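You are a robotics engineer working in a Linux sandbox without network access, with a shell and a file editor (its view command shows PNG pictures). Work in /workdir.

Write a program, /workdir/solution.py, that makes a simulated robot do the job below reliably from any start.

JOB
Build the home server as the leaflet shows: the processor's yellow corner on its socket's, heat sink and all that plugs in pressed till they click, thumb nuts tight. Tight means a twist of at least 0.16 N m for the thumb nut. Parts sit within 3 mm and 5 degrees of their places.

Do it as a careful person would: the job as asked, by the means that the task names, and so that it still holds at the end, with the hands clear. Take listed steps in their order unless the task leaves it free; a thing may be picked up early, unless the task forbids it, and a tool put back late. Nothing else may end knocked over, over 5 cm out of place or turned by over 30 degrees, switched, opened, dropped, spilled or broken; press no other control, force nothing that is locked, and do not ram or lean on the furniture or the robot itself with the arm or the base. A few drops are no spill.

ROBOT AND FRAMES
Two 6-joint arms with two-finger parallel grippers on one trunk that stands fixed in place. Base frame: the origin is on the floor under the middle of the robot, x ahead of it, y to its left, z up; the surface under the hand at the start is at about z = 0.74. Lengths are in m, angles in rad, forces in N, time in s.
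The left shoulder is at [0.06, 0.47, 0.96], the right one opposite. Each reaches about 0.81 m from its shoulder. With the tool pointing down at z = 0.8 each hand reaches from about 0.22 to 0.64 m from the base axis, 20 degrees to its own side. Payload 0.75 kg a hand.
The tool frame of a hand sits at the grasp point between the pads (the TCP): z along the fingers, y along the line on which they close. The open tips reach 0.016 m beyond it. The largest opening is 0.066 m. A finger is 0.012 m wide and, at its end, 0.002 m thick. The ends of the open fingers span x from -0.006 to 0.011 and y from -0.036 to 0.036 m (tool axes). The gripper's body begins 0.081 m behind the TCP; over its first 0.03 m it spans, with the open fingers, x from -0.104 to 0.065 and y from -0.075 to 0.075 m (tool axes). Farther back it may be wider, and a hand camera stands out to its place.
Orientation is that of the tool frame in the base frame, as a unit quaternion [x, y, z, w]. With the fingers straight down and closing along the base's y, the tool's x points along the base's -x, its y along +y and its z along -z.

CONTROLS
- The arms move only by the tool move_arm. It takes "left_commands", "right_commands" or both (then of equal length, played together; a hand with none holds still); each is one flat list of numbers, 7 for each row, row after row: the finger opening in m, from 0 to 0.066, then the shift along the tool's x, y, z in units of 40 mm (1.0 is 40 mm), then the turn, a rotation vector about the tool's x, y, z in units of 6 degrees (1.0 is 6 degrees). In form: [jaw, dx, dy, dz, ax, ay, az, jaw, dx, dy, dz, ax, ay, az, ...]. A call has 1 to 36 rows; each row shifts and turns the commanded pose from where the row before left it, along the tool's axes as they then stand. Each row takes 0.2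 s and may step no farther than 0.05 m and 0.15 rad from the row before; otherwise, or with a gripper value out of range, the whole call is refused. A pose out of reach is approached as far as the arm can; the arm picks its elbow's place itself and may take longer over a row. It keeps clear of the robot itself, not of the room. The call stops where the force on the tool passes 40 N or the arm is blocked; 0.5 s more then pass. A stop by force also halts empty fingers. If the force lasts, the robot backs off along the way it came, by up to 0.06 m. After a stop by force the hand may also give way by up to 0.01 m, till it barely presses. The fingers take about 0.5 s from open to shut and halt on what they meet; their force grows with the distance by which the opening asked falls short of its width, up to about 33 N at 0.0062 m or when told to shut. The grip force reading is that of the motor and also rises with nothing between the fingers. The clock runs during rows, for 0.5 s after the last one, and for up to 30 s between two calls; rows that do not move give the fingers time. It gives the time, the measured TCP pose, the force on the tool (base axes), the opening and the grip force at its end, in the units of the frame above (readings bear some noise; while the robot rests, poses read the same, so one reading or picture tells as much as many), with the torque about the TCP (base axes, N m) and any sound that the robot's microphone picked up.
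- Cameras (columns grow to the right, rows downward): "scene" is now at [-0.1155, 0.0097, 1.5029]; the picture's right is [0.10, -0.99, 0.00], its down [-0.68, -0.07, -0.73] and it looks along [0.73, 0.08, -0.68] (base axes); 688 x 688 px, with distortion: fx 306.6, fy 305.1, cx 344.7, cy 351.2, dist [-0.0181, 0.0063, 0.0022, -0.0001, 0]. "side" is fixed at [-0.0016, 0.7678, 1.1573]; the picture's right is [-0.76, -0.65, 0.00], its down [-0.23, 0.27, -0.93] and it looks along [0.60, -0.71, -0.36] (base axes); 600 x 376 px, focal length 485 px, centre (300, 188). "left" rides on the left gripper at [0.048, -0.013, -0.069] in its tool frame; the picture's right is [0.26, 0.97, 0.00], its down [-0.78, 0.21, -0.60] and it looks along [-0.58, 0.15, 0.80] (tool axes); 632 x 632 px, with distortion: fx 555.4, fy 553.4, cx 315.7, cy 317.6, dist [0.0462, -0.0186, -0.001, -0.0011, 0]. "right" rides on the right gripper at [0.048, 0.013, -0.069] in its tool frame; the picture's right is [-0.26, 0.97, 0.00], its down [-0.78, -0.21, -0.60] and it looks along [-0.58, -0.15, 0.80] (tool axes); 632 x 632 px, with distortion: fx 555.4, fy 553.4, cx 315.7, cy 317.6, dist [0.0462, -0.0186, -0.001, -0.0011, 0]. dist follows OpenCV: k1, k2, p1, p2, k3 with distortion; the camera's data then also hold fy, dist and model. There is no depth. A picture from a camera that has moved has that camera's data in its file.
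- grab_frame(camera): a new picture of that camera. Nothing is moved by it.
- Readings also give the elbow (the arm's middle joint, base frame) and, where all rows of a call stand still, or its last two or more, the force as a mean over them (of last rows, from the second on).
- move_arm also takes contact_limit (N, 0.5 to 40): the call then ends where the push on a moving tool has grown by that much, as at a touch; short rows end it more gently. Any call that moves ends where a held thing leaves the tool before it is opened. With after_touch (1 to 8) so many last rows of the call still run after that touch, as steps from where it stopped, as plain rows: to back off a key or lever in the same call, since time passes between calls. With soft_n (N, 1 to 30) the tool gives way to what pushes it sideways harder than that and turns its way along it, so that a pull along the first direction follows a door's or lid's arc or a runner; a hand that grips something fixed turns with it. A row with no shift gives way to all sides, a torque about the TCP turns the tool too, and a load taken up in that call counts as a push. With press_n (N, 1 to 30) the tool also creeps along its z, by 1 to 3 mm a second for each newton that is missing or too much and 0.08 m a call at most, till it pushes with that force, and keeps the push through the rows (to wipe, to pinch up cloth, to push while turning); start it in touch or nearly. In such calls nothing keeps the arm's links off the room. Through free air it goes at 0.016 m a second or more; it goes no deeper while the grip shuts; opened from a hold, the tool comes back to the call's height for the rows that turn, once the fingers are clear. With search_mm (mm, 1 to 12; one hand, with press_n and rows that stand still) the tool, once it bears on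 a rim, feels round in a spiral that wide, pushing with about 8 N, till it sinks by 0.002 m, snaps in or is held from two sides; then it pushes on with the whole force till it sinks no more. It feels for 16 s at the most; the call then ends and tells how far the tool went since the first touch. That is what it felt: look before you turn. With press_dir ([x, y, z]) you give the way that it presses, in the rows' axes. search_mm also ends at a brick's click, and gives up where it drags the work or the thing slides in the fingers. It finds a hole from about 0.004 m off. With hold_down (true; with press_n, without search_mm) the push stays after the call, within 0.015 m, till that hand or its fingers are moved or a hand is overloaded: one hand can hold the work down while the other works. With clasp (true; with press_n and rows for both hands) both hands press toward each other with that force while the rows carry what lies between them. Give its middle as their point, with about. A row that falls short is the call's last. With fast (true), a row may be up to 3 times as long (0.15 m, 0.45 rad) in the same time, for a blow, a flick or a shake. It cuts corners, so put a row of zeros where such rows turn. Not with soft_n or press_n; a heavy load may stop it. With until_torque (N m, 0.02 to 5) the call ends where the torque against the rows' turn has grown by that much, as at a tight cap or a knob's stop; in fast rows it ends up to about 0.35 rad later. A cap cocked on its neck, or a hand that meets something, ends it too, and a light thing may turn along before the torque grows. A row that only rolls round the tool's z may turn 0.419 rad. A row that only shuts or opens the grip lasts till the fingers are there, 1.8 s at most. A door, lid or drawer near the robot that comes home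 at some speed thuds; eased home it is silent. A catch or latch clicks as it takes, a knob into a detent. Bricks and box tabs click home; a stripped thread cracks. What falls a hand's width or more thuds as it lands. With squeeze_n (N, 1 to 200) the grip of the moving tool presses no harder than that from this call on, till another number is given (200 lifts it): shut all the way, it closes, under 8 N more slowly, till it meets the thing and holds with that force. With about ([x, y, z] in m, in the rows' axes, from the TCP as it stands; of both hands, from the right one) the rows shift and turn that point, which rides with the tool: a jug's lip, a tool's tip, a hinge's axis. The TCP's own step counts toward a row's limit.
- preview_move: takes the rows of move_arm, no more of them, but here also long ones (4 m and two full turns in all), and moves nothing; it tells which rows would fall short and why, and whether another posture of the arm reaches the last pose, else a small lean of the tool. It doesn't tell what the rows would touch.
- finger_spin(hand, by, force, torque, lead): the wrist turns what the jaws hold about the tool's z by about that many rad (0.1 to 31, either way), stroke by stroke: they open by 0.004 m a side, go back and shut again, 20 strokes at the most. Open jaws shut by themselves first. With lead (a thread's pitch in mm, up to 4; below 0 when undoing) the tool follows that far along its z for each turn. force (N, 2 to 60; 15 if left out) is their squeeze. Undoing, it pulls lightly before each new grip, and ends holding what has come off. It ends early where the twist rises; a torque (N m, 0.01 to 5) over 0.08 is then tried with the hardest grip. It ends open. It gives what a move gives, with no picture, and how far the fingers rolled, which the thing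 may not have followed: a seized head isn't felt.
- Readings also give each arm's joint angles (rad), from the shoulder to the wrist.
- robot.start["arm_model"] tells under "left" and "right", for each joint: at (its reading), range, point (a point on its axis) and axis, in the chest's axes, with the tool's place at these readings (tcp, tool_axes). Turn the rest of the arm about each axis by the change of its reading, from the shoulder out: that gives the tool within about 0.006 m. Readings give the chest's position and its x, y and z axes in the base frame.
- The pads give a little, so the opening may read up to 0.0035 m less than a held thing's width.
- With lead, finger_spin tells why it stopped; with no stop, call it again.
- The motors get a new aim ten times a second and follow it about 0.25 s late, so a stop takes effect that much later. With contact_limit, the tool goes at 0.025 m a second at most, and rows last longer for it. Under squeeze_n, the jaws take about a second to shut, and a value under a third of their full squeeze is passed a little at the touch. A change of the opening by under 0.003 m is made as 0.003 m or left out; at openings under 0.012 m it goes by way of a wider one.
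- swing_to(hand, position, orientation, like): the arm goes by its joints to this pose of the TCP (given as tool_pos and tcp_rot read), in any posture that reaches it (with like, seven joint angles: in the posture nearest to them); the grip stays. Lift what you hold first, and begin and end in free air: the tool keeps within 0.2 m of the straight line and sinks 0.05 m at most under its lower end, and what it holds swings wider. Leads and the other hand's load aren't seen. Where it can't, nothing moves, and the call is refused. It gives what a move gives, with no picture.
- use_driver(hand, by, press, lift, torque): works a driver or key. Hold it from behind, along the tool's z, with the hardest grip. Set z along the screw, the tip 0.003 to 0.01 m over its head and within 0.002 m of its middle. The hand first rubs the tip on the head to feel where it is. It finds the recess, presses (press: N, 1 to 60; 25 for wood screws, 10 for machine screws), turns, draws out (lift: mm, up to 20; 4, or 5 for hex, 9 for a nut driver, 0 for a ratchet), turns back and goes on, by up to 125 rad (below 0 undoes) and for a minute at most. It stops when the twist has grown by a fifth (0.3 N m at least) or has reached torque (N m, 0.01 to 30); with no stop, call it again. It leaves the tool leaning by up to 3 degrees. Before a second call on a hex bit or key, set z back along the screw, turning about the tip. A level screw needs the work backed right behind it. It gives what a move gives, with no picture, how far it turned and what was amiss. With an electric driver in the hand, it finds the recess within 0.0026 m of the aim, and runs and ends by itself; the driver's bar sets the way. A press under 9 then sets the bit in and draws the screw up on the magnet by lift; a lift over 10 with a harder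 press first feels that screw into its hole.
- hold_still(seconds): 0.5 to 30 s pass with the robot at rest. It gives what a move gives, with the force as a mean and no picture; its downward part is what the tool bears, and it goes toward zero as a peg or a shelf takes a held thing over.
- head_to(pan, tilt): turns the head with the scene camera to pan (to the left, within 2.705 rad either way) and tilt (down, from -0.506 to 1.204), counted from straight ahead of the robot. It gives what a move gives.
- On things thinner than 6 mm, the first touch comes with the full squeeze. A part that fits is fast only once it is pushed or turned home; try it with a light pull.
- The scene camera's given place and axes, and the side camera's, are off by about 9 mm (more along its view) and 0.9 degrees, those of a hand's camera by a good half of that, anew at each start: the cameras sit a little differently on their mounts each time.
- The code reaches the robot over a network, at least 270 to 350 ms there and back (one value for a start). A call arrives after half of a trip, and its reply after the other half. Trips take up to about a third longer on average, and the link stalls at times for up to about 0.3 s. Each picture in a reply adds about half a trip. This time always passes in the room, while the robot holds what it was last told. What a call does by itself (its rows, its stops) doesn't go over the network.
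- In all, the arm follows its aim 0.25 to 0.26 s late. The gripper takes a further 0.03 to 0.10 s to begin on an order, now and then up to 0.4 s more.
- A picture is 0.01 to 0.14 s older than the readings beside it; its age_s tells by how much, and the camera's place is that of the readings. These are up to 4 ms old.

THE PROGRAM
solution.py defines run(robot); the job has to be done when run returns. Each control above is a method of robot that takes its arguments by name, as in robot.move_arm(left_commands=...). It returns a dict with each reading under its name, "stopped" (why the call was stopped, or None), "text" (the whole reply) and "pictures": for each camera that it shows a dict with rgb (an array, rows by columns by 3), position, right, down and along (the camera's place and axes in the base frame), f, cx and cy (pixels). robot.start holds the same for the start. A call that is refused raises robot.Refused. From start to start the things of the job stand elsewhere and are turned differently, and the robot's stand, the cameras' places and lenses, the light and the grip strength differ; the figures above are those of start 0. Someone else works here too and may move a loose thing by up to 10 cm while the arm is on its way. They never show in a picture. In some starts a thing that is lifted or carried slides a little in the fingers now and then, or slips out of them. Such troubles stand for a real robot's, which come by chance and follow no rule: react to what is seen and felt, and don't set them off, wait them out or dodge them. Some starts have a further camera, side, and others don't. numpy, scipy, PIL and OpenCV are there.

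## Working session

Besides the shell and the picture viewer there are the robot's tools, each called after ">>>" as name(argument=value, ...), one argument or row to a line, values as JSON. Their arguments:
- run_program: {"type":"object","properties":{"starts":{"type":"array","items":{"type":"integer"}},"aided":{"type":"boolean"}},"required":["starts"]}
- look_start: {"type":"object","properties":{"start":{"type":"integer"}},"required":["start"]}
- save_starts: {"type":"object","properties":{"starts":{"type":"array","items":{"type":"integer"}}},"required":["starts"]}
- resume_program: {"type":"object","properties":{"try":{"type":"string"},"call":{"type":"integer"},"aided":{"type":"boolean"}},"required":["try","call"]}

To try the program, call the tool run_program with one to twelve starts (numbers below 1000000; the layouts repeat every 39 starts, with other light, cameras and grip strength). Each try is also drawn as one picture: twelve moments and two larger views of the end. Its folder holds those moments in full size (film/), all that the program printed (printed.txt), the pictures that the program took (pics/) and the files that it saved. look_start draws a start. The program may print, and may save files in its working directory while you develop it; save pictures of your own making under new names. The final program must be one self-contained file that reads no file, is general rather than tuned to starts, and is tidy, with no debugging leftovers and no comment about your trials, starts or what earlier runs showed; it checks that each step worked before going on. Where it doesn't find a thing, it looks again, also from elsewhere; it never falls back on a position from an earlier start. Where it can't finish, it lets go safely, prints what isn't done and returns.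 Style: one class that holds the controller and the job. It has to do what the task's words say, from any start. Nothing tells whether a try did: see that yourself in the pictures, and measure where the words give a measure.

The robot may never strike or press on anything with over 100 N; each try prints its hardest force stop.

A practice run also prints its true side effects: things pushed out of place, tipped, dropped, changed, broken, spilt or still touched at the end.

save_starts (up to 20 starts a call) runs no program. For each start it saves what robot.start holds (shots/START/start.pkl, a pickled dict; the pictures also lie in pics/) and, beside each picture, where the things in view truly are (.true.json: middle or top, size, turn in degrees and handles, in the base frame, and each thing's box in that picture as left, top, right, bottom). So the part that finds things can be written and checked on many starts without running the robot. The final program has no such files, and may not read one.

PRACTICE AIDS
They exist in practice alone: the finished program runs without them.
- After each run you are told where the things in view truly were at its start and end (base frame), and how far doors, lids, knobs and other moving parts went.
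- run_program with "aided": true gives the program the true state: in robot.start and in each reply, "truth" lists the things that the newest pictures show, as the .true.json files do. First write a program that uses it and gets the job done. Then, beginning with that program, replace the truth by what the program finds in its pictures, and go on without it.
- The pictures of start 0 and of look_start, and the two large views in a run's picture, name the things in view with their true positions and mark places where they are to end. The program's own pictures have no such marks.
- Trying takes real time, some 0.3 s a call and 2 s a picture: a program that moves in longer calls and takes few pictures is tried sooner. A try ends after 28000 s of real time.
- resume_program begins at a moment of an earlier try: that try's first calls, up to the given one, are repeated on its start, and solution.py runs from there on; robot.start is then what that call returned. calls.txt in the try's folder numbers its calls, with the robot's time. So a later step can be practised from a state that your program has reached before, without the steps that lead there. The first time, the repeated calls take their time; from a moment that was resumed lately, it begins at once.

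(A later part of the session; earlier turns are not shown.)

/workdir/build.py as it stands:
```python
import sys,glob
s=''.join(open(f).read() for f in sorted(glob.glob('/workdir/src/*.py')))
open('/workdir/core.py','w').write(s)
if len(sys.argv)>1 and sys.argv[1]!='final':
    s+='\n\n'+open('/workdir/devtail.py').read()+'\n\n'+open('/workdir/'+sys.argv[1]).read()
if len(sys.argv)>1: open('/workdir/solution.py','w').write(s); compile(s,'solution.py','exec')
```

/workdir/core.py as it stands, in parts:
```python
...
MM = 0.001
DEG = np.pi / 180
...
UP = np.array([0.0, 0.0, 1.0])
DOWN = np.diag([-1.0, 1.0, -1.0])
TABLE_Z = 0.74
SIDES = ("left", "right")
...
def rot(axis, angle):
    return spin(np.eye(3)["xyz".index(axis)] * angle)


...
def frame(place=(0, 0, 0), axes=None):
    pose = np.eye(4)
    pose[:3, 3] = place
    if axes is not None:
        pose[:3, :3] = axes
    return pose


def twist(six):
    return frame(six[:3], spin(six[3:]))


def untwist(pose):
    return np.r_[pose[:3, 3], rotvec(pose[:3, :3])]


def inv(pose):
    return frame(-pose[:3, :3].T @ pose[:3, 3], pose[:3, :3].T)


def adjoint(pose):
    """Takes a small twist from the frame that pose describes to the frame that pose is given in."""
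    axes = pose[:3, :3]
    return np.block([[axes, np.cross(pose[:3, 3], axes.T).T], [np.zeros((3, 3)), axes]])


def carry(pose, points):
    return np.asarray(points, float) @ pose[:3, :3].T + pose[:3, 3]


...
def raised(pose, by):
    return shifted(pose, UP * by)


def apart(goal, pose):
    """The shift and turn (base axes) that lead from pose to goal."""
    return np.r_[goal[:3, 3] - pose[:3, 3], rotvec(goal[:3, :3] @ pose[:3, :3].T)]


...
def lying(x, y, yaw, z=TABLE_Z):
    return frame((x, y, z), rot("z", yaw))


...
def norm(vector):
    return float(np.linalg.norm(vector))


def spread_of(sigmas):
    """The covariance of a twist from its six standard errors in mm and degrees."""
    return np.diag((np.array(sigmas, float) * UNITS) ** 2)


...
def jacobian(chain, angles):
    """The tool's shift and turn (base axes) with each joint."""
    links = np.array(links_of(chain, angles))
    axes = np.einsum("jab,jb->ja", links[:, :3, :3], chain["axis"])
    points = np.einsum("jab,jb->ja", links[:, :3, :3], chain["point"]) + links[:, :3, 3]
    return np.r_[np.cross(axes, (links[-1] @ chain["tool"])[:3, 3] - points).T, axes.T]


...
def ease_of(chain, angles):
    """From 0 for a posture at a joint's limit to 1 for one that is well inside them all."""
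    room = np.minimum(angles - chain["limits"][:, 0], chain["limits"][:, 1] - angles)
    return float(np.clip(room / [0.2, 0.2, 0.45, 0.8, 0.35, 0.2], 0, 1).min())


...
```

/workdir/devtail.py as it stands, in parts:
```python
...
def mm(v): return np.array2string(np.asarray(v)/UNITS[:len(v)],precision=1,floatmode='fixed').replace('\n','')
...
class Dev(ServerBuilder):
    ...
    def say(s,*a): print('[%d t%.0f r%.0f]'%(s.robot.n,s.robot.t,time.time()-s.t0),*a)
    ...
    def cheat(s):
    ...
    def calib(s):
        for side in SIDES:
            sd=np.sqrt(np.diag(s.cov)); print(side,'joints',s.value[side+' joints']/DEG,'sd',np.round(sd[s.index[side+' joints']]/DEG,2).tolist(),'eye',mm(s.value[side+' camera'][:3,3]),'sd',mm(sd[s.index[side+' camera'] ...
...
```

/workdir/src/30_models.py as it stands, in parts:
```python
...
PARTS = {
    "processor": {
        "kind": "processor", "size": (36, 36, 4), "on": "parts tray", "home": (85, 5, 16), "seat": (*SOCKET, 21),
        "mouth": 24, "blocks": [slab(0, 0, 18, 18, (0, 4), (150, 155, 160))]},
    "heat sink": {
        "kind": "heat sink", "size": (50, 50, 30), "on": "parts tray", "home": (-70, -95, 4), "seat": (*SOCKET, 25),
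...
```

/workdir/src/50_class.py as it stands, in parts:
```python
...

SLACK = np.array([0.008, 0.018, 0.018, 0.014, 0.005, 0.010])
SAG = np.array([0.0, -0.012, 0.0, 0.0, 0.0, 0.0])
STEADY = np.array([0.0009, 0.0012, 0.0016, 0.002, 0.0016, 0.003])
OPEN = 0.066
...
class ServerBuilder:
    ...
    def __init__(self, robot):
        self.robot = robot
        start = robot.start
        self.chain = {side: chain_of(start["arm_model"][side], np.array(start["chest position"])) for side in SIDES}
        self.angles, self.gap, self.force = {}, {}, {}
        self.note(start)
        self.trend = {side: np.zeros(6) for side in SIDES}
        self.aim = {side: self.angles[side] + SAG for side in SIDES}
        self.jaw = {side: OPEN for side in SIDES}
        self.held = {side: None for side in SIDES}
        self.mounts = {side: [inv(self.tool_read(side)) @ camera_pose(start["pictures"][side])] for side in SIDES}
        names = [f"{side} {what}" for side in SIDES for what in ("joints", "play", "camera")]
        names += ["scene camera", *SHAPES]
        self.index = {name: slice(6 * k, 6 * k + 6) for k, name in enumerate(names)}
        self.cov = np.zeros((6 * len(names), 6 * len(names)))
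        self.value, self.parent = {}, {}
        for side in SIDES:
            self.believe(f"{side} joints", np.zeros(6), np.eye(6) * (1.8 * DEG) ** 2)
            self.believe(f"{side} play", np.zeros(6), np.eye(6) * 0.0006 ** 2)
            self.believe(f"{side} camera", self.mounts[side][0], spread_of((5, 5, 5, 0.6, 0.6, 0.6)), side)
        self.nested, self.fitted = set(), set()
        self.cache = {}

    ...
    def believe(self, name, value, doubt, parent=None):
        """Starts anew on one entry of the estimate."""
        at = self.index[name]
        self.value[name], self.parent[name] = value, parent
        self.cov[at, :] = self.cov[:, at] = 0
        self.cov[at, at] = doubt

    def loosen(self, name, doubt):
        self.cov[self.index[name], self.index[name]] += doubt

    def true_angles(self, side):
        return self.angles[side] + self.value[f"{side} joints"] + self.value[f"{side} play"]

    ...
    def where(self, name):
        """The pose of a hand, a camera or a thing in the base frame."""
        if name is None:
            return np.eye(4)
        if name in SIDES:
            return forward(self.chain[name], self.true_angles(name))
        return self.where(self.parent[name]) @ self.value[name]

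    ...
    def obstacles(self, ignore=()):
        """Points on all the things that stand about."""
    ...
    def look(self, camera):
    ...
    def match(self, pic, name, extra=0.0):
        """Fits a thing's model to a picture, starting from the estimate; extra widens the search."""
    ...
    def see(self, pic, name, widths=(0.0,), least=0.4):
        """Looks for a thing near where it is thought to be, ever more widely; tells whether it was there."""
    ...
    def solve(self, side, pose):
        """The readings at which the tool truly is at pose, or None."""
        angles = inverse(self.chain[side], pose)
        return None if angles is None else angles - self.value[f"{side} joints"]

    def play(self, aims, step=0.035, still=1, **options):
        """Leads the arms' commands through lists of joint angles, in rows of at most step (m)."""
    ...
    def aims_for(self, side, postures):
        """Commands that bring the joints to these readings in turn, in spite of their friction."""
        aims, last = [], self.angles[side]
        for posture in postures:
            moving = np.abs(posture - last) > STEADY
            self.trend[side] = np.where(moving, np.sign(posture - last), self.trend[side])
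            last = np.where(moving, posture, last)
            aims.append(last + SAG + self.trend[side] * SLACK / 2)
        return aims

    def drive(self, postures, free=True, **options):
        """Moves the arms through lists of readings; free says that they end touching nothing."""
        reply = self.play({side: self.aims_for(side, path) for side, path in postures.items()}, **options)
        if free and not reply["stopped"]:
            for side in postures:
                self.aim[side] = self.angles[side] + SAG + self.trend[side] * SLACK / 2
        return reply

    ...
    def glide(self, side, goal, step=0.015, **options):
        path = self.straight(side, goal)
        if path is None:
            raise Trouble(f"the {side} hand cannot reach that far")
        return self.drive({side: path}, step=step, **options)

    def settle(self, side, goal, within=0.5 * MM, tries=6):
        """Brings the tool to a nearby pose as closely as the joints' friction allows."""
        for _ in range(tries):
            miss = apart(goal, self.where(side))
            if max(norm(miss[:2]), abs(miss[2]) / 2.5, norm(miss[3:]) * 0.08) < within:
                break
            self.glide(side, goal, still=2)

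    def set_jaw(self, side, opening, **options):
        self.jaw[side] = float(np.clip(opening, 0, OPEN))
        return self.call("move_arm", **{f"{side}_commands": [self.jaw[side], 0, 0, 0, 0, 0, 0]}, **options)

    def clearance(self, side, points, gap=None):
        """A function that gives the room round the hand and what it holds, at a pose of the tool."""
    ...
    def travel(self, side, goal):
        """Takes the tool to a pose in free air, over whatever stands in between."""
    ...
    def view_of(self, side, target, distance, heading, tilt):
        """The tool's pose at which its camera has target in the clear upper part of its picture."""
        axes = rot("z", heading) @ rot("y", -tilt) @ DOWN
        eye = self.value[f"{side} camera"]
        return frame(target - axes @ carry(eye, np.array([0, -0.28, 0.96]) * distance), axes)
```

```bash
cd /workdir; head -62 runs/008_start7/printed.txt | cut -c1-220
```

```text
[3 t9 r3] travel err [-1.9  1.1  0.1  0.3  0.0  0.4]
[4 t9 r5]  pic 1 right cover tray share 0.91 count 416 move [ -3.1  -7.1 -11.6  -0.5   0.2   2.5] sd [0.1 0.1 0.2 0.1 0.0 0.1]
the right hand cannot reach that far
the right hand cannot reach that far
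the right hand cannot reach that far
[5 t14 r6] travel err [ 2.1 -0.7 -2.0  0.0 -0.3  0.0]
[6 t14 r8]  pic 2 right chassis share 0.76 count 565 move [-7.0  2.9  1.6  1.1 -0.2  2.2] sd [0.0 0.0 0.1 0.0 0.0 0.0]
left joints [0. 0. 0. 0. 0. 0.] sd [1.8, 1.8, 1.8, 1.8, 1.8, 1.8] eye [ 47.9 -13.2 -68.9] sd [5.0 5.0 5.0 0.6 0.6 0.6]
right joints [-0.2 -0.7  0.1 -0.3  0.   2.7] sd [0.56, 0.62, 0.81, 0.54, 0.49, 0.63] eye [ 49.1  13.0 -74.8] sd [4.5 3.3 2.7 0.5 0.6 0.6]
[8 t23 r11] travel err [ 1.3  2.2 -0.2  0.0  0.4  0.1]
[9 t23 r12]  pic 3 left  parts tray share 0.59 count 449 move [-2.0  2.7  2.3  1.4 -0.2  1.0] sd [0.0 0.1 0.1 0.1 0.0 0.0]
[10 t28 r14] travel err [ 0.4 -1.7  2.1  0.1 -0.3  0.1]
[11 t28 r15]  pic 4 left  parts tray share 0.69 count 529 move [ 7.4 -3.3 -1.9 -0.3 -0.4  0.1] sd [0.1 0.0 0.1 0.0 0.0 0.0]
[12 t36 r17] travel err [-0.1  2.2  0.6 -0.0 -0.1  0.3]
[13 t36 r19]  pic 5 left  parts tray share 0.59 count 472 move [-0.0 -0.3  0.0 -0.0  0.1 -0.1] sd [0.1 0.0 0.1 0.0 0.0 0.0]
[14 t41 r20] travel err [-0.8  1.5 -3.2  0.5  0.7 -0.3]
[15 t41 r21]  pic 6 left  parts tray share 0.68 count 444 move [-1.9 -1.3 -0.5 -0.2  0.1  0.3] sd [0.0 0.1 0.1 0.0 0.0 0.0]
[16 t46 r22] travel err [-0.3 -4.0  7.0 -1.2 -0.3  0.1]
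[17 t46 r24]  pic 7 left  chassis share 0.71 count 724 move [ 0.6 -3.3 -0.3 -0.0  0.1 -0.5] sd [0.0 0.0 0.1 0.1 0.1 0.0]
left joints [-0.5 -0.1 -0.  -0.   1.5 -1. ] sd [0.3, 0.13, 0.17, 0.05, 0.09, 0.58] eye [ 43.3 -15.0 -68.6] sd [0.5 0.5 0.5 0.0 0.3 0.5]
right joints [-0.1 -0.7  0.  -0.1  0.   2.8] sd [0.39, 0.54, 0.68, 0.43, 0.48, 0.63] eye [ 49.1  13.9 -74.7] sd [4.1 3.2 2.4 0.4 0.5 0.5]
chassis [442.   82.  739.9] -77.89772302986142
parts tray [421.1 366.  741. ] -90.59376047705564
[{'name': 'server chassis', 'centre': [0.443, 0.079, 0.81], 'size': [0.23, 0.19, 0.14], 'yaw': -78.0, 'tilt': 0, 'foot_top_z': [0.74, 0.88]}] [{'name': 'processor', 'centre': [0.429, 0.278, 0.758], 'size': [0.036, 0.036,
0 [-1.6  2.2 -2.3  0.2  0.6  0.1] [-3.3 -0.   7.9  5.8  2.2 -2.8] [ 1.  1. -1. -1. -1.  1.]
1 [ 4.6  0.3  2.7  0.1 -1.3 -0.4] [ -0.3  -2.7  -4.9 -17.6  -7.6  -2.8] [-1.  1.  1.  1.  1.  1.]
2 [-3.9 -0.1 -1.7 -0.3  0.9 -0.1] [-0.3 -2.   9.1 15.4  1.1 -6.8] [-1. -1. -1. -1. -1.  1.]
3 [ 1.9 -0.3  3.0  0.0 -0.4 -0.1] [ 0.1 -1.3 -8.2 -6.4  4.7 -0.8] [-1. -1.  1.  1. -1. -1.]
4 [ 0.9 -2.4  1.6 -0.7 -0.2  0.5] [-0.1 -1.1 -3.7  5.5 -6.   6.2] [-1. -1. -1. -1.  1. -1.]
0 [ 1.2  2.6  0.7  0.5 -0.4 -0.3] [ -1.   -2.7   1.7 -11.8   3.2  -2.2] [-1. -1.  1.  1. -1. -1.]
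1 [-0.4 -2.2  0.7 -0.7  0.1  0.1] [ 0.  -1.5  0.2  9.6 -6.  -0.2] [-1. -1.  1. -1.  1. -1.]
2 [ 0.8  1.4 -0.6  0.5 -0.1 -0.1] [-0.1  1.8 -1.2 -8.2  3.5 -0.2] [-1. -1.  1.  1. -1. -1.]
3 [-0.8 -1.8 -0.6 -0.4  0.3  0.1] [ 0.3  2.1 -1.3  8.9 -1.7 -0.2] [-1.  1.  1. -1.  1. -1.]
4 [ 0.9  0.4 -0.5  0.3 -0.2 -0.1] [ 0.4  2.4 -2.4 -6.   1.3 -0.2] [-1.  1.  1.  1. -1. -1.]
0 [-2.1 -1.1 -2.9  0.0  0.8 -0.1] [ 0.9  6.8 -1.6  9.   4.8 -3.1] [ 1.  1. -1. -1.  1.  1.]
1 [ 0.9  1.9 -0.7  0.4 -0.6 -0.2] [  1.   -3.2   7.8 -13.   -6.4  -0.1] [ 1.  1. -1.  1.  1. -1.]
2 [-1.2 -2.0  3.4 -0.5  0.2  0.3] [ 0.9 -3.1 -6.3  9.   6.6  3.9] [ 1. -1.  1. -1. -1. -1.]
3 [ 1.4  0.9  0.4  0.2 -0.6 -0.2] [  0.6  -1.8   1.9 -10.1  -4.   -1.1] [ 1. -1. -1.  1.  1.  1.]
4 [-2.6 -1.6 -0.1 -0.4  0.6 -0.3] [ 0.8 -1.1  2.2 12.9  1.  -8.1] [ 1. -1.  1. -1. -1.  1.]
0 [-0.8 -0.4  0.2 -0.3  0.1  0.3] [-0.2 -3.1  4.3  4.4 -3.7  4.3] [ 1. -1.  1. -1. -1.  1.]
1 [ 2.4  1.3 -0.2  0.6 -0.5 -0.2] [  0.2   3.6  -5.2 -14.5   3.1   0.3] [ 1. -1.  1.  1. -1.  1.]
2 [-1.3 -0.6 -3.5 -0.2  0.4  0.1] [-0.6  3.5  6.1  8.2 -6.9 -1.7] [ 1.  1. -1. -1.  1.  1.]
3 [ 1.2  1.4  0.1  0.5 -0.3 -0.2] [-0.1  0.9 -1.7 -9.6  3.3 -1.7] [ 1.  1.  1.  1. -1.  1.]
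4 [-1.7 -1.4  0.1 -0.4  0.6  0.2] [-0.8  0.8 -2.1 13.2  3.8 -1.7] [ 1.  1. -1. -1.  1.  1.]
0 [ 2.7  1.4  2.6 -0.1 -0.8  0.2] [-2.5 -6.6  2.  -9.2 -6.3  3.8] [-1. -1. -1.  1.  1. -1.]
1 [-2.4 -1.6  0.9  0.1  0.5 -0.2] [ 3.3  2.2 -6.8  6.1 12.2 -2.2] [-1. -1.  1. -1. -1.  1.]
2 [ 1.3  0.5 -2.6  0.2 -0.4 -0.3] [  0.6   1.9   5.6  -8.2 -10.4  -3.2] [ 1.  1. -1.  1.  1.  1.]
3 [-1.3 -0.8  0.2 -0.0  0.4  0.0] [ 0.7  2.  -3.9  5.9  7.2 -0.2] [ 1.  1.  1. -1. -1. -1.]
4 [ 1.1  1.2 -1.4  0.4 -0.3  0.1] [ 0.3  0.9  3.1 -9.3 -3.7  3.8] [ 1.  1. -1.  1.  1. -1.]
0 [-3.2 -2.3 -0.1 -0.4  0.7  0.2] [ 2.6  0.1  0.3 13.4  3.1  2.9] [ 1.  1. -1. -1. -1.  1.]
1 [ 1.9  0.7 -0.2  0.2 -0.5 -0.5] [-0.3  0.3  0.1 -9.  -4.2 -6.1] [ 1.  1. -1.  1.  1.  1.]
2 [-1.1 -0.1 -0.2 -0.2  0.4  0.5] [-0.9 -0.5  1.6  6.5  1.6  5.9] [ 1.  1. -1. -1. -1. -1.]
3 [ 1.3  1.4  0.5  0.4 -0.3  0.1] [-0.7  0.1 -1.7 -8.4  3.1  2.9] [-1.  1.  1.  1. -1.  1.]
4 [-0.7 -2.1  0.2 -0.7  0.3  0.1] [-0.7 -0.6  0.1 11.8 -4.7 -2.1] [-1.  1. -1. -1.  1.  1.]
0 [ 1.3  0.2  2.7 -0.1 -0.3  0.1] [-1.4 -2.9 -4.4 -2.1  2.9  1.1] [ 1. -1.  1. -1.  1.  1.]
1 [-0.3  0.6 -0.7 -0.1 -0.0 -0.0] [-0.9 -2.8  7.   1.1 -5.9 -1.9] [-1. -1. -1. -1.  1.  1.]
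2 [-0.3  0.6  0.5  0.2  0.3 -0.0] [-0.9  1.8 -4.8  1.1  9.7 -1.9] [-1. -1.  1. -1. -1.  1.]
3 [-0.0 -0.5 -1.2 -0.1  0.1 -0.1] [-0.3  2.1  0.8  2.5 -3.  -1.9] [-1.  1. -1. -1.  1.  1.]
4 [ 0.3  2.1 -2.1  0.7 -0.2 -0.3] [  0.8   1.4   5.1 -11.   -0.5  -1.9] [-1.  1. -1.  1. -1.  1.]
0 [ 0.5  0.2  0.1  0.0 -0.0  0.2] [-0.8  0.6 -1.2 -1.1  0.7  3.3] [-1.  1. -1.  1.  1. -1.]
1 [ 0.7 -0.3  0.3 -0.1 -0.3 -0.2] [ 0.8 -1.3  0.9 -3.3 -4.3 -1.7] [-1.  1. -1.  1.  1.  1.]
2 [-2.6 -1.2  0.1 -0.3  0.6 -0.1] [ 1.  -0.9  1.5 10.8  3.4 -3.7] [-1. -1. -1. -1. -1.  1.]
```

```bash
cd /workdir
python3 - <<'E'
s=open('src/50_class.py').read()
s=s.replace('''SLACK = np.array([0.008, 0.018, 0.018, 0.014, 0.005, 0.010])''','''SLACK = np.array([0.007, 0.014, 0.012, 0.003, 0.001, 0.006])
FICKLE = np.array([0.001, 0.002, 0.003])''')
s=s.replace('''STEADY = np.array([0.0009, 0.0012, 0.0016, 0.002, 0.0016, 0.003])''','''STEADY = np.array([0.0006, 0.0008, 0.001, 0.001, 0.0005, 0.002])''')
s=s.replace('''        self.trend = {side: np.zeros(6) for side in SIDES}
''','''        self.trend = {side: np.zeros(6) for side in SIDES}
        self.slack = {side: SLACK.copy() for side in SIDES}
''')
s=s.replace("self.trend[side] * SLACK / 2","self.trend[side] * self.slack[side] / 2")
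a=s.index('    def settle'); b=s.index('    def set_jaw')
s=s[:a]+'''    def settle(self, side, goal, point=(0, 0, 0), within=0.5 * MM, height=1.5 * MM, tries=6):
        """Brings a point of the tool over its place at the pose goal, sparing the joints that stick the most."""
        scale = np.array([within, within, height, 1.4 * DEG, 1.4 * DEG, within / 0.04])
        for _ in range(tries):
            tool = self.where(side)
            miss = apart(goal @ frame(point), tool @ frame(point)) / scale
            if norm(miss) < 1.2:
                return
            rates = adjoint(frame(-tool[:3, :3] @ point)) @ jacobian(self.chain[side], self.true_angles(side))
            rates /= scale[:, None]
            options = []
            for big in itertools.product((0, 1), repeat=3):
                used = np.r_[big, 1, 1, 1]
                step = np.linalg.solve((rates * used).T @ (rates * used) + 30 * np.eye(6), (rates * used).T @ miss)
                risk = big * FICKLE * np.where(step[:3] * self.trend[side][:3] < 0, 1, 0.4)
                options.append((norm(miss - rates @ step) ** 2 + ((rates[:, :3] * risk) ** 2).sum(), step))
            step = min(options, key=lambda option: option[0])[1]
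            posture, trend = self.angles[side] + step, self.trend[side]
            self.drive({side: [posture]}, step=0.012, still=2)
            beyond = np.where(trend * self.trend[side] < 0, (self.angles[side] - posture) * self.trend[side], 0)
            self.slack[side] = np.clip(self.slack[side] - 0.4 * np.clip(beyond, -0.004, 0.006), 0, 2.5 * SLACK + 0.004)
            self.aim[side] = self.angles[side] + SAG + self.trend[side] * self.slack[side] / 2

'''+s[b:]
s+='''    def vantage(self, side, target, distance, heading=None, tilt=0.0):
        """Takes a hand to where its camera sees target, as nearly from the asked direction as it can."""
        away = target - self.chain[side]["point"][1]
        heading = np.arctan2(away[1], away[0]) if heading is None else heading
        room = self.clearance(side, self.obstacles())
        ways = itertools.product(np.arange(-180, 180, 15) * DEG, np.arange(-10, 51, 10) * DEG, (1, 1.2, 1.45))
        for turn, lean, farther in sorted(ways, key=lambda w: abs(w[0]) + 2 * abs(w[1] - tilt) + 2 * w[2]):
            pose = self.view_of(side, target, distance * farther, heading + turn, lean)
            angles = self.solve(side, pose)
            if angles is not None and ease_of(self.chain[side], angles) > 0.15 and room(pose) >= 0.03:
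                self.travel(side, pose)
                return True
        return False

'''
open('src/50_class.py','w').write(s)

s=open('src/30_models.py').read()
s+='''def grip_at(point, heading, tilt):
    """The tool's pose with the middle of its tips' ends at point (mm), leaning by tilt towards heading (degrees)."""
    axes = rot("z", heading * DEG) @ rot("y", -tilt * DEG) @ DOWN
    return frame((np.array(point, float) - axes @ (3, 0, 16)) * MM, axes)


def grips_of(name):
    """The ways to hold a part: the tool's pose in its frame, the width between the pads, and a cost."""
    kind, (across, long, tall) = PARTS[name]["kind"], PARTS[name]["size"]
    grips = []
    if kind == "card":
        depth = 17 if tall < 40 else 22
        for heading, tilt, along in itertools.product((90, -90), range(0, 41, 8), (-12, -6, 0, 6, 12)):
            ahead = along + np.sign(heading) * depth / 2 * np.tan(tilt * DEG)
            grips.append((grip_at((0, ahead, tall - depth), heading, tilt), across, tilt / 60 + abs(along) / 50))
    elif kind in ("processor", "heat sink", "stick"):
        low = {"processor": 0.0, "heat sink": 12, "stick": 24}[kind]
        for heading, tilt in itertools.product((0, 90, 180, 270), range(0, 25, 6)):
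            width = across if heading % 180 else long
            grips.append((grip_at((0, 0, low + 4 * np.sin(tilt * DEG)), heading, tilt), width, tilt / 60))
    return [(pose, width * MM, cost) for pose, width, cost in grips]


'''
open('src/30_models.py','w').write(s)
E
cat > src/60_parts.py <<'E'
    # ------------------------------------------------------------ taking and fitting a part

    def seat(self, name, turn=0.0):
        return self.where("chassis") @ frame(np.array(PARTS[name]["seat"]) * MM, rot("z", turn))

    def merit(self, side, pose, rises, room):
        """How well the tool can go straight down to pose from these heights above it; below 0 if it cannot."""
        postures = [self.solve(side, raised(pose, rise)) for rise in rises]
        if any(angles is None for angles in postures):
            return -9.0
        ease = min(ease_of(self.chain[side], angles) for angles in postures)
        space = min(room(raised(pose, rise)) for rise in rises)
        return min(ease, 0.6) + min(space, 0.012) / 0.012 if space > 0.002 else space / 0.004 - 1.5

    def choose_grip(self, side, name):
        part = PARTS[name]
        points = self.obstacles(ignore=(name,))
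        if part["kind"] == "processor":
            points = points[points[:, 2] > TABLE_Z + 0.027]
        entry = (part["mouth"] - part["seat"][2]) * MM
        options = []
        for grip, width, cost in grips_of(name):
            room = self.clearance(side, points, width + 0.009)
            merits = (self.merit(side, self.where(name) @ grip, (0, 0.02, 0.04), room),
                      self.merit(side, self.seat(name) @ grip, (0, entry / 2, entry + 0.012), room))
            options.append((min(merits) + 0.2 * max(merits) - cost, min(merits), grip, width))
        return max(options, key=lambda option: option[0])[1:]

    def pick(self, side, name, grip, width):
        self.jaw[side] = width + 0.011
        above = PARTS[name]["size"][2] * MM - carry(grip, (0.003, 0, 0.016))[2]
        self.travel(side, raised(self.where(name) @ grip, above + 0.02))
        pic = self.look(side)
        self.see(pic, self.parent[name])
        self.see(pic, name)
        goal = self.where(name) @ grip
        self.settle(side, raised(goal, above + 0.005), within=1.2 * MM, height=3 * MM)
        self.glide(side, goal)
        self.settle(side, goal, within=0.9 * MM, height=0.7 * MM if name == "processor" else 1.5 * MM)
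        self.set_jaw(side, 0)
        self.take(side, name, grip)
        self.glide(side, raised(self.where(side), 0.028), step=0.008)

    def take(self, side, name, grip):
        """Notes a part as held: the pads centre and square it, but leave it free to slide between them."""
        error = untwist(inv(self.where(side)) @ self.where(name) @ grip) * [1, 0, 1, 0, 1, 0]
        self.believe(name, twist(error) @ inv(grip), 0, side)
        self.loosen(name, self.play_in_hand(name, (1, 0.3, 1, 0.4, 1, 0.6)))
        self.nested.discard(name)
        self.held[side] = name

    def play_in_hand(self, name, sigmas):
        to_part = adjoint(inv(self.value[name]))
        return to_part @ spread_of(sigmas) @ to_part.T

    def tool_for(self, name, rise, turn=0.0):
        """The tool's pose that has the held part this high over its seat."""
        return raised(self.seat(name, turn), rise) @ inv(self.value[name])

    def line_up(self, side, name):
        entry = (PARTS[name]["mouth"] - PARTS[name]["seat"][2]) * MM
        self.travel(side, self.tool_for(name, entry + 0.012))
        for rise, slide in ((0.005, 2), (0.002, 0.5)):
            pic = self.look(side)
            self.see(pic, "chassis")
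            self.see(pic, name, [self.play_in_hand(name, (slide, 0.05, slide, 0.05, slide, 0.05))])
            self.settle(side, self.tool_for(name, entry + rise), self.value[name][:3, 3], within=rise / 5)

E
cat >> devtail.py <<'E'
def _rel(s,name): return mm(untwist(inv(s.seat(name))@s.where(name)))
Dev.rel=_rel
def _st(s,side,tag,name=None): s.say(tag,'F',s.force[side],'gap %.1f'%(s.gap[side]*1000),s.rel(name) if name else '')
Dev.st=_st
def _warm(d,right=True):
    d.cheat()
    for side,y in(('right',-0.36),('left',0.36)): d.travel(side,frame((0.36,y,1.05),DOWN))
    for side,views in (('right',[('cover tray',0.33,60,0),('cover tray',0.25,-60,0),('cover tray',0.25,20,35),('chassis',0.25,60,20)]),
                       ('left',[('parts tray',0.33,-20,0),('parts tray',0.25,80,0),('parts tray',0.25,-110,0),('parts tray',0.25,-30,35),('chassis',0.28,-45,5)])):
        for name,dist,h,t in views:
            if d.vantage(side,d.where(name)[:3,3]+UP*0.03,dist,h*DEG,t*DEG): d.see(d.look(side),name)
        d.travel(side,frame((0.36,0.36*(1 if side=='left' else -1),1.05),DOWN))
    d.calib()
Dev.warm=_warm
def _truth(s,name):
    T=s.robot.truth or []; ch=[t for t in T if t['name']=='server chassis']
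    key={'first memory module':'memory module','second memory module':'memory module'}.get(name,name)
    for t in T:
        if t['name']==key or (key.startswith(t['name'])): print('   truth',t['name'],t['centre'],t['yaw'],t['tilt'],'in chassis',mm(carry(inv(lying(*ch[0]['centre'][:2],ch[0]['yaw']*DEG)),t['centre'])) if ch else '')
Dev.tr=_truth
E
cat > e2.py <<'E'
def experiment(d):
    d.warm()
    d.vantage('right',d.where('chassis')[:3,3]+UP*0.05,0.33,80*DEG,25*DEG)
    side='left'
    for name in list(PARTS)[:4]:
        m,grip,w=d.choose_grip(side,name); d.say('==',name,'merit %.2f'%m,'grip',mm(grip[:3,3]),grip[:3,2],grip[:3,0])
        d.pick(side,name,grip,w); d.st(side,'picked')
        d.line_up(side,name); d.st(side,'lined',name)
        p=d.look('right'); d.see(p,'chassis'); d.match(p,name,spread_of((2,2,2,1,1,1)))
        entry=(PARTS[name]["mouth"] - PARTS[name]["seat"][2]) * MM
        for h in (max(entry-0.004,0.001),0.002,-0.002):
            d.glide(side,d.tool_for(name,h),step=0.005,free=False); d.st(side,'down %.3f'%h,name)
        if name!='processor':
            for n in (8,16,24,30):
                r=d.play({side:[d.aim[side]]},still=4,press_n=n,press_dir=(d.where(side)[:3,:3].T@-UP).tolist()); d.st(side,'press %d'%n,name)
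                if n==8: print(r['text'])
            d.aim[side]=d.angles[side]+SAG
        d.set_jaw(side,w+0.008); d.st(side,'open',name)
        d.held[side]=None; d.believe(name,frame(np.array(PARTS[name]['seat'])*MM),spread_of((1,1,2,1,1,1)),'chassis')
        d.glide(side,raised(d.where(side),0.04))
        for c in('left','right'):
            p=d.look(c); d.see(p,'chassis'); d.see(p,name); d.st(side,'seen',name)
        d.tr(name)
    print(d.slack)
E
python3 build.py e2.py
```

```text
(no output)
```

>>> run_program(
  starts=[7],
  aided=true,
)

```text
start 7: the program ran to its end; ended at 302 s after 158 calls; force stops 1, the hardest at 40 N; side effects: server sink is still touched; picture: runs/009_start7/film.png
truly, at the start (base frame, m): server chassis middle [0.443, 0.079, 0.81], turned -78.0 degrees; processor middle [0.429, 0.278, 0.758], turned -91.0 degrees; spacer tube middle [0.551, -0.117, 0.803], turned -88.0 degrees; spacer tube middle [0.553, -0.177, 0.803], turned -88.0 degrees; spacer tube middle [0.554, -0.237, 0.803], turned -88.0 degrees; spacer tube middle [0.556, -0.297, 0.803], turned -88.0 degrees; clear cover middle [0.405, -0.211, 0.771], turned -88.0 degrees; heat sink middle [0.331, 0.435, 0.759], turned -91.0 degrees; memory module middle [0.431, 0.458, 0.762], turned -91.0 degrees; memory module middle [0.431, 0.418, 0.762], turned -91.0 degrees; boot stick middle [0.524, 0.277, 0.765], turned -91.0 degrees; network card middle [0.43, 0.378, 0.775], turned -91.0 degrees; controller card middle [0.429, 0.338, 0.777], turned -91.0 degrees; red drive middle [0.525, 0.377, 0.797], turned -91.0 degrees; yellow drive middle [0.526, 0.457, 0.797], turned -91.0 degrees; blue drive middle [0.524, 0.337, 0.797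], turned -91.0 degrees
truly, at the end (base frame, m): server chassis middle [0.448, 0.068, 0.81], turned -84.0 degrees; processor middle [0.402, 0.115, 0.763], turned -84.0 degrees; spacer tube middle [0.551, -0.117, 0.803], turned -88.0 degrees; spacer tube middle [0.553, -0.177, 0.803], turned -88.0 degrees; spacer tube middle [0.554, -0.237, 0.803], turned -88.0 degrees; spacer tube middle [0.556, -0.297, 0.803], turned -88.0 degrees; clear cover middle [0.405, -0.211, 0.771], turned -88.0 degrees; heat sink middle [0.398, 0.036, 0.823], turned 11.0 degrees; memory module middle [0.43, 0.458, 0.762], turned -92.0 degrees; memory module middle [0.43, 0.417, 0.762], turned -91.0 degrees; boot stick middle [0.523, 0.277, 0.765], turned -91.0 degrees; network card middle [0.43, 0.375, 0.775], turned -91.0 degrees; controller card middle [0.429, 0.338, 0.777], turned -91.0 degrees; red drive middle [0.525, 0.377, 0.797], turned -91.0 degrees; yellow drive middle [0.526, 0.457, 0.797], turned -91.0 degrees; blue drive middle [0.524, 0.337, 0.797], turned -91.0 degrees
oment: [0.15, -0.04, 0.09]
left_finger_gap: 0.0462
left_grip_force: 33.2
left_joint angles: [0.894, 0.941, 0.0, 1.012, 0.005, 1.159, 1.105]
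left_elbow: [0.234, 0.254, 1.0889]
right_tool_pos: [0.4015, -0.0513, 0.9831]
right_tcp_rot: [-0.649, 0.743, 0.105, 0.128]
right_force: [-0.9, 0.0, 0.5]
right_mean force: [-0.1, -0.21, 0.0]
right_moment: [-0.03, -0.02, 0.02]
right_finger_gap: 0.0659
right_grip_force: 0.1
right_joint angles: [0.82, 0.461, 0.0, 1.211, 0.194, 1.197, -0.663]
right_elbow: [0.1871, -0.334, 1.202]
left joints allow a turn about the tool's z of: [4.014, -1.92]
chest position: [-0.0001, 0.0001, 0.96]
chest axes: [[1.0, 0.0, 0.0], [0.0, 1.0, 0.0], [0.0, 0.0, 1.0]]
head pan, tilt: [0.129, 0.826]
[152 t295 r177] press 16 F [-7.4  7.2 17.3] gap 46.2 [  2.9  -0.5 -13.1   0.0  -0.5  -0.3]
[153 t297 r178] press 24 F [-14.4  17.5  23.1] gap 46.2 [  3.0  -0.1 -13.1   0.0  -0.4  -0.3]
   !call 154 move_arm stopped in row 3 (left hand): the force on the tool passed its limit at 40 N (the readings are from after the  {'stops so far': '1, the hardest at 40 N', 'stopped in row 3 (left hand)': 'the force on the tool passed its limit at 40 N (the readings are from after the stop); the commanded pose is now the measured one'}
[154 t298 r179] press 30 F [ 3.7 -4.3  2.2] gap 46.2 [  2.8  -0.6 -12.8  -0.1  -0.4  -0.2]
   !call 155 move_arm None {'stops so far': '1, the hardest at 40 N'}
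[155 t299 r180] open F [ 1.4 -2.7  0.8] gap 46.2 [  2.8  -0.6 -12.8  -0.1  -0.4  -0.2]
   !call 156 move_arm None {'stops so far': '1, the hardest at 40 N'}
[157 t301 r182]  pic 32 left  chassis share 0.09 count 55 move [ 0.4  0.7  0.1  0.1 -0.1 -0.0] sd [0.1 0.1 0.1 0.1 0.1 0.0]
[157 t301 r182]  pic 32 left  second memory module share 0.09 count 13 move [1.1 0.6 1.1 0.1 0.9 1.4] sd [0.4 0.3 0.4 0.5 0.6 0.2]
[157 t301 r182] seen F [ 0.3 -0.8 -9.8] gap 46.2 [0.0 0.0 0.0 0.0 0.0 0.0]
[158 t301 r183]  pic 33 right chassis share 0.12 count 28 move [ 0.5  0.7  0.3  0.0 -0.0 -0.1] sd [0.1 0.1 0.3 0.1 0.1 0.1]
[158 t301 r183]  pic 33 right second memory module share 0.26 count 22 move [ 1.4  0.2 -3.9 -1.7  0.1  0.2] sd [0.8 0.4 1.5 0.7 0.9 0.9]
[158 t301 r183] seen F [ 0.3 -0.8 -9.8] gap 46.2 [0.0 0.0 0.0 0.0 0.0 0.0]
   truth memory module [0.43, 0.458, 0.762] -92.0 0 in chassis [-389.7   22.9   22.0]
   truth memory module [0.43, 0.417, 0.762] -91.0 0 in chassis [-349.0   18.6   22.0]
{'left': array([0., 0., 0., 0., 0., 0.]), 'right': array([0., 0., 0., 0., 0., 0.])}
[158 t301 r183] end
```

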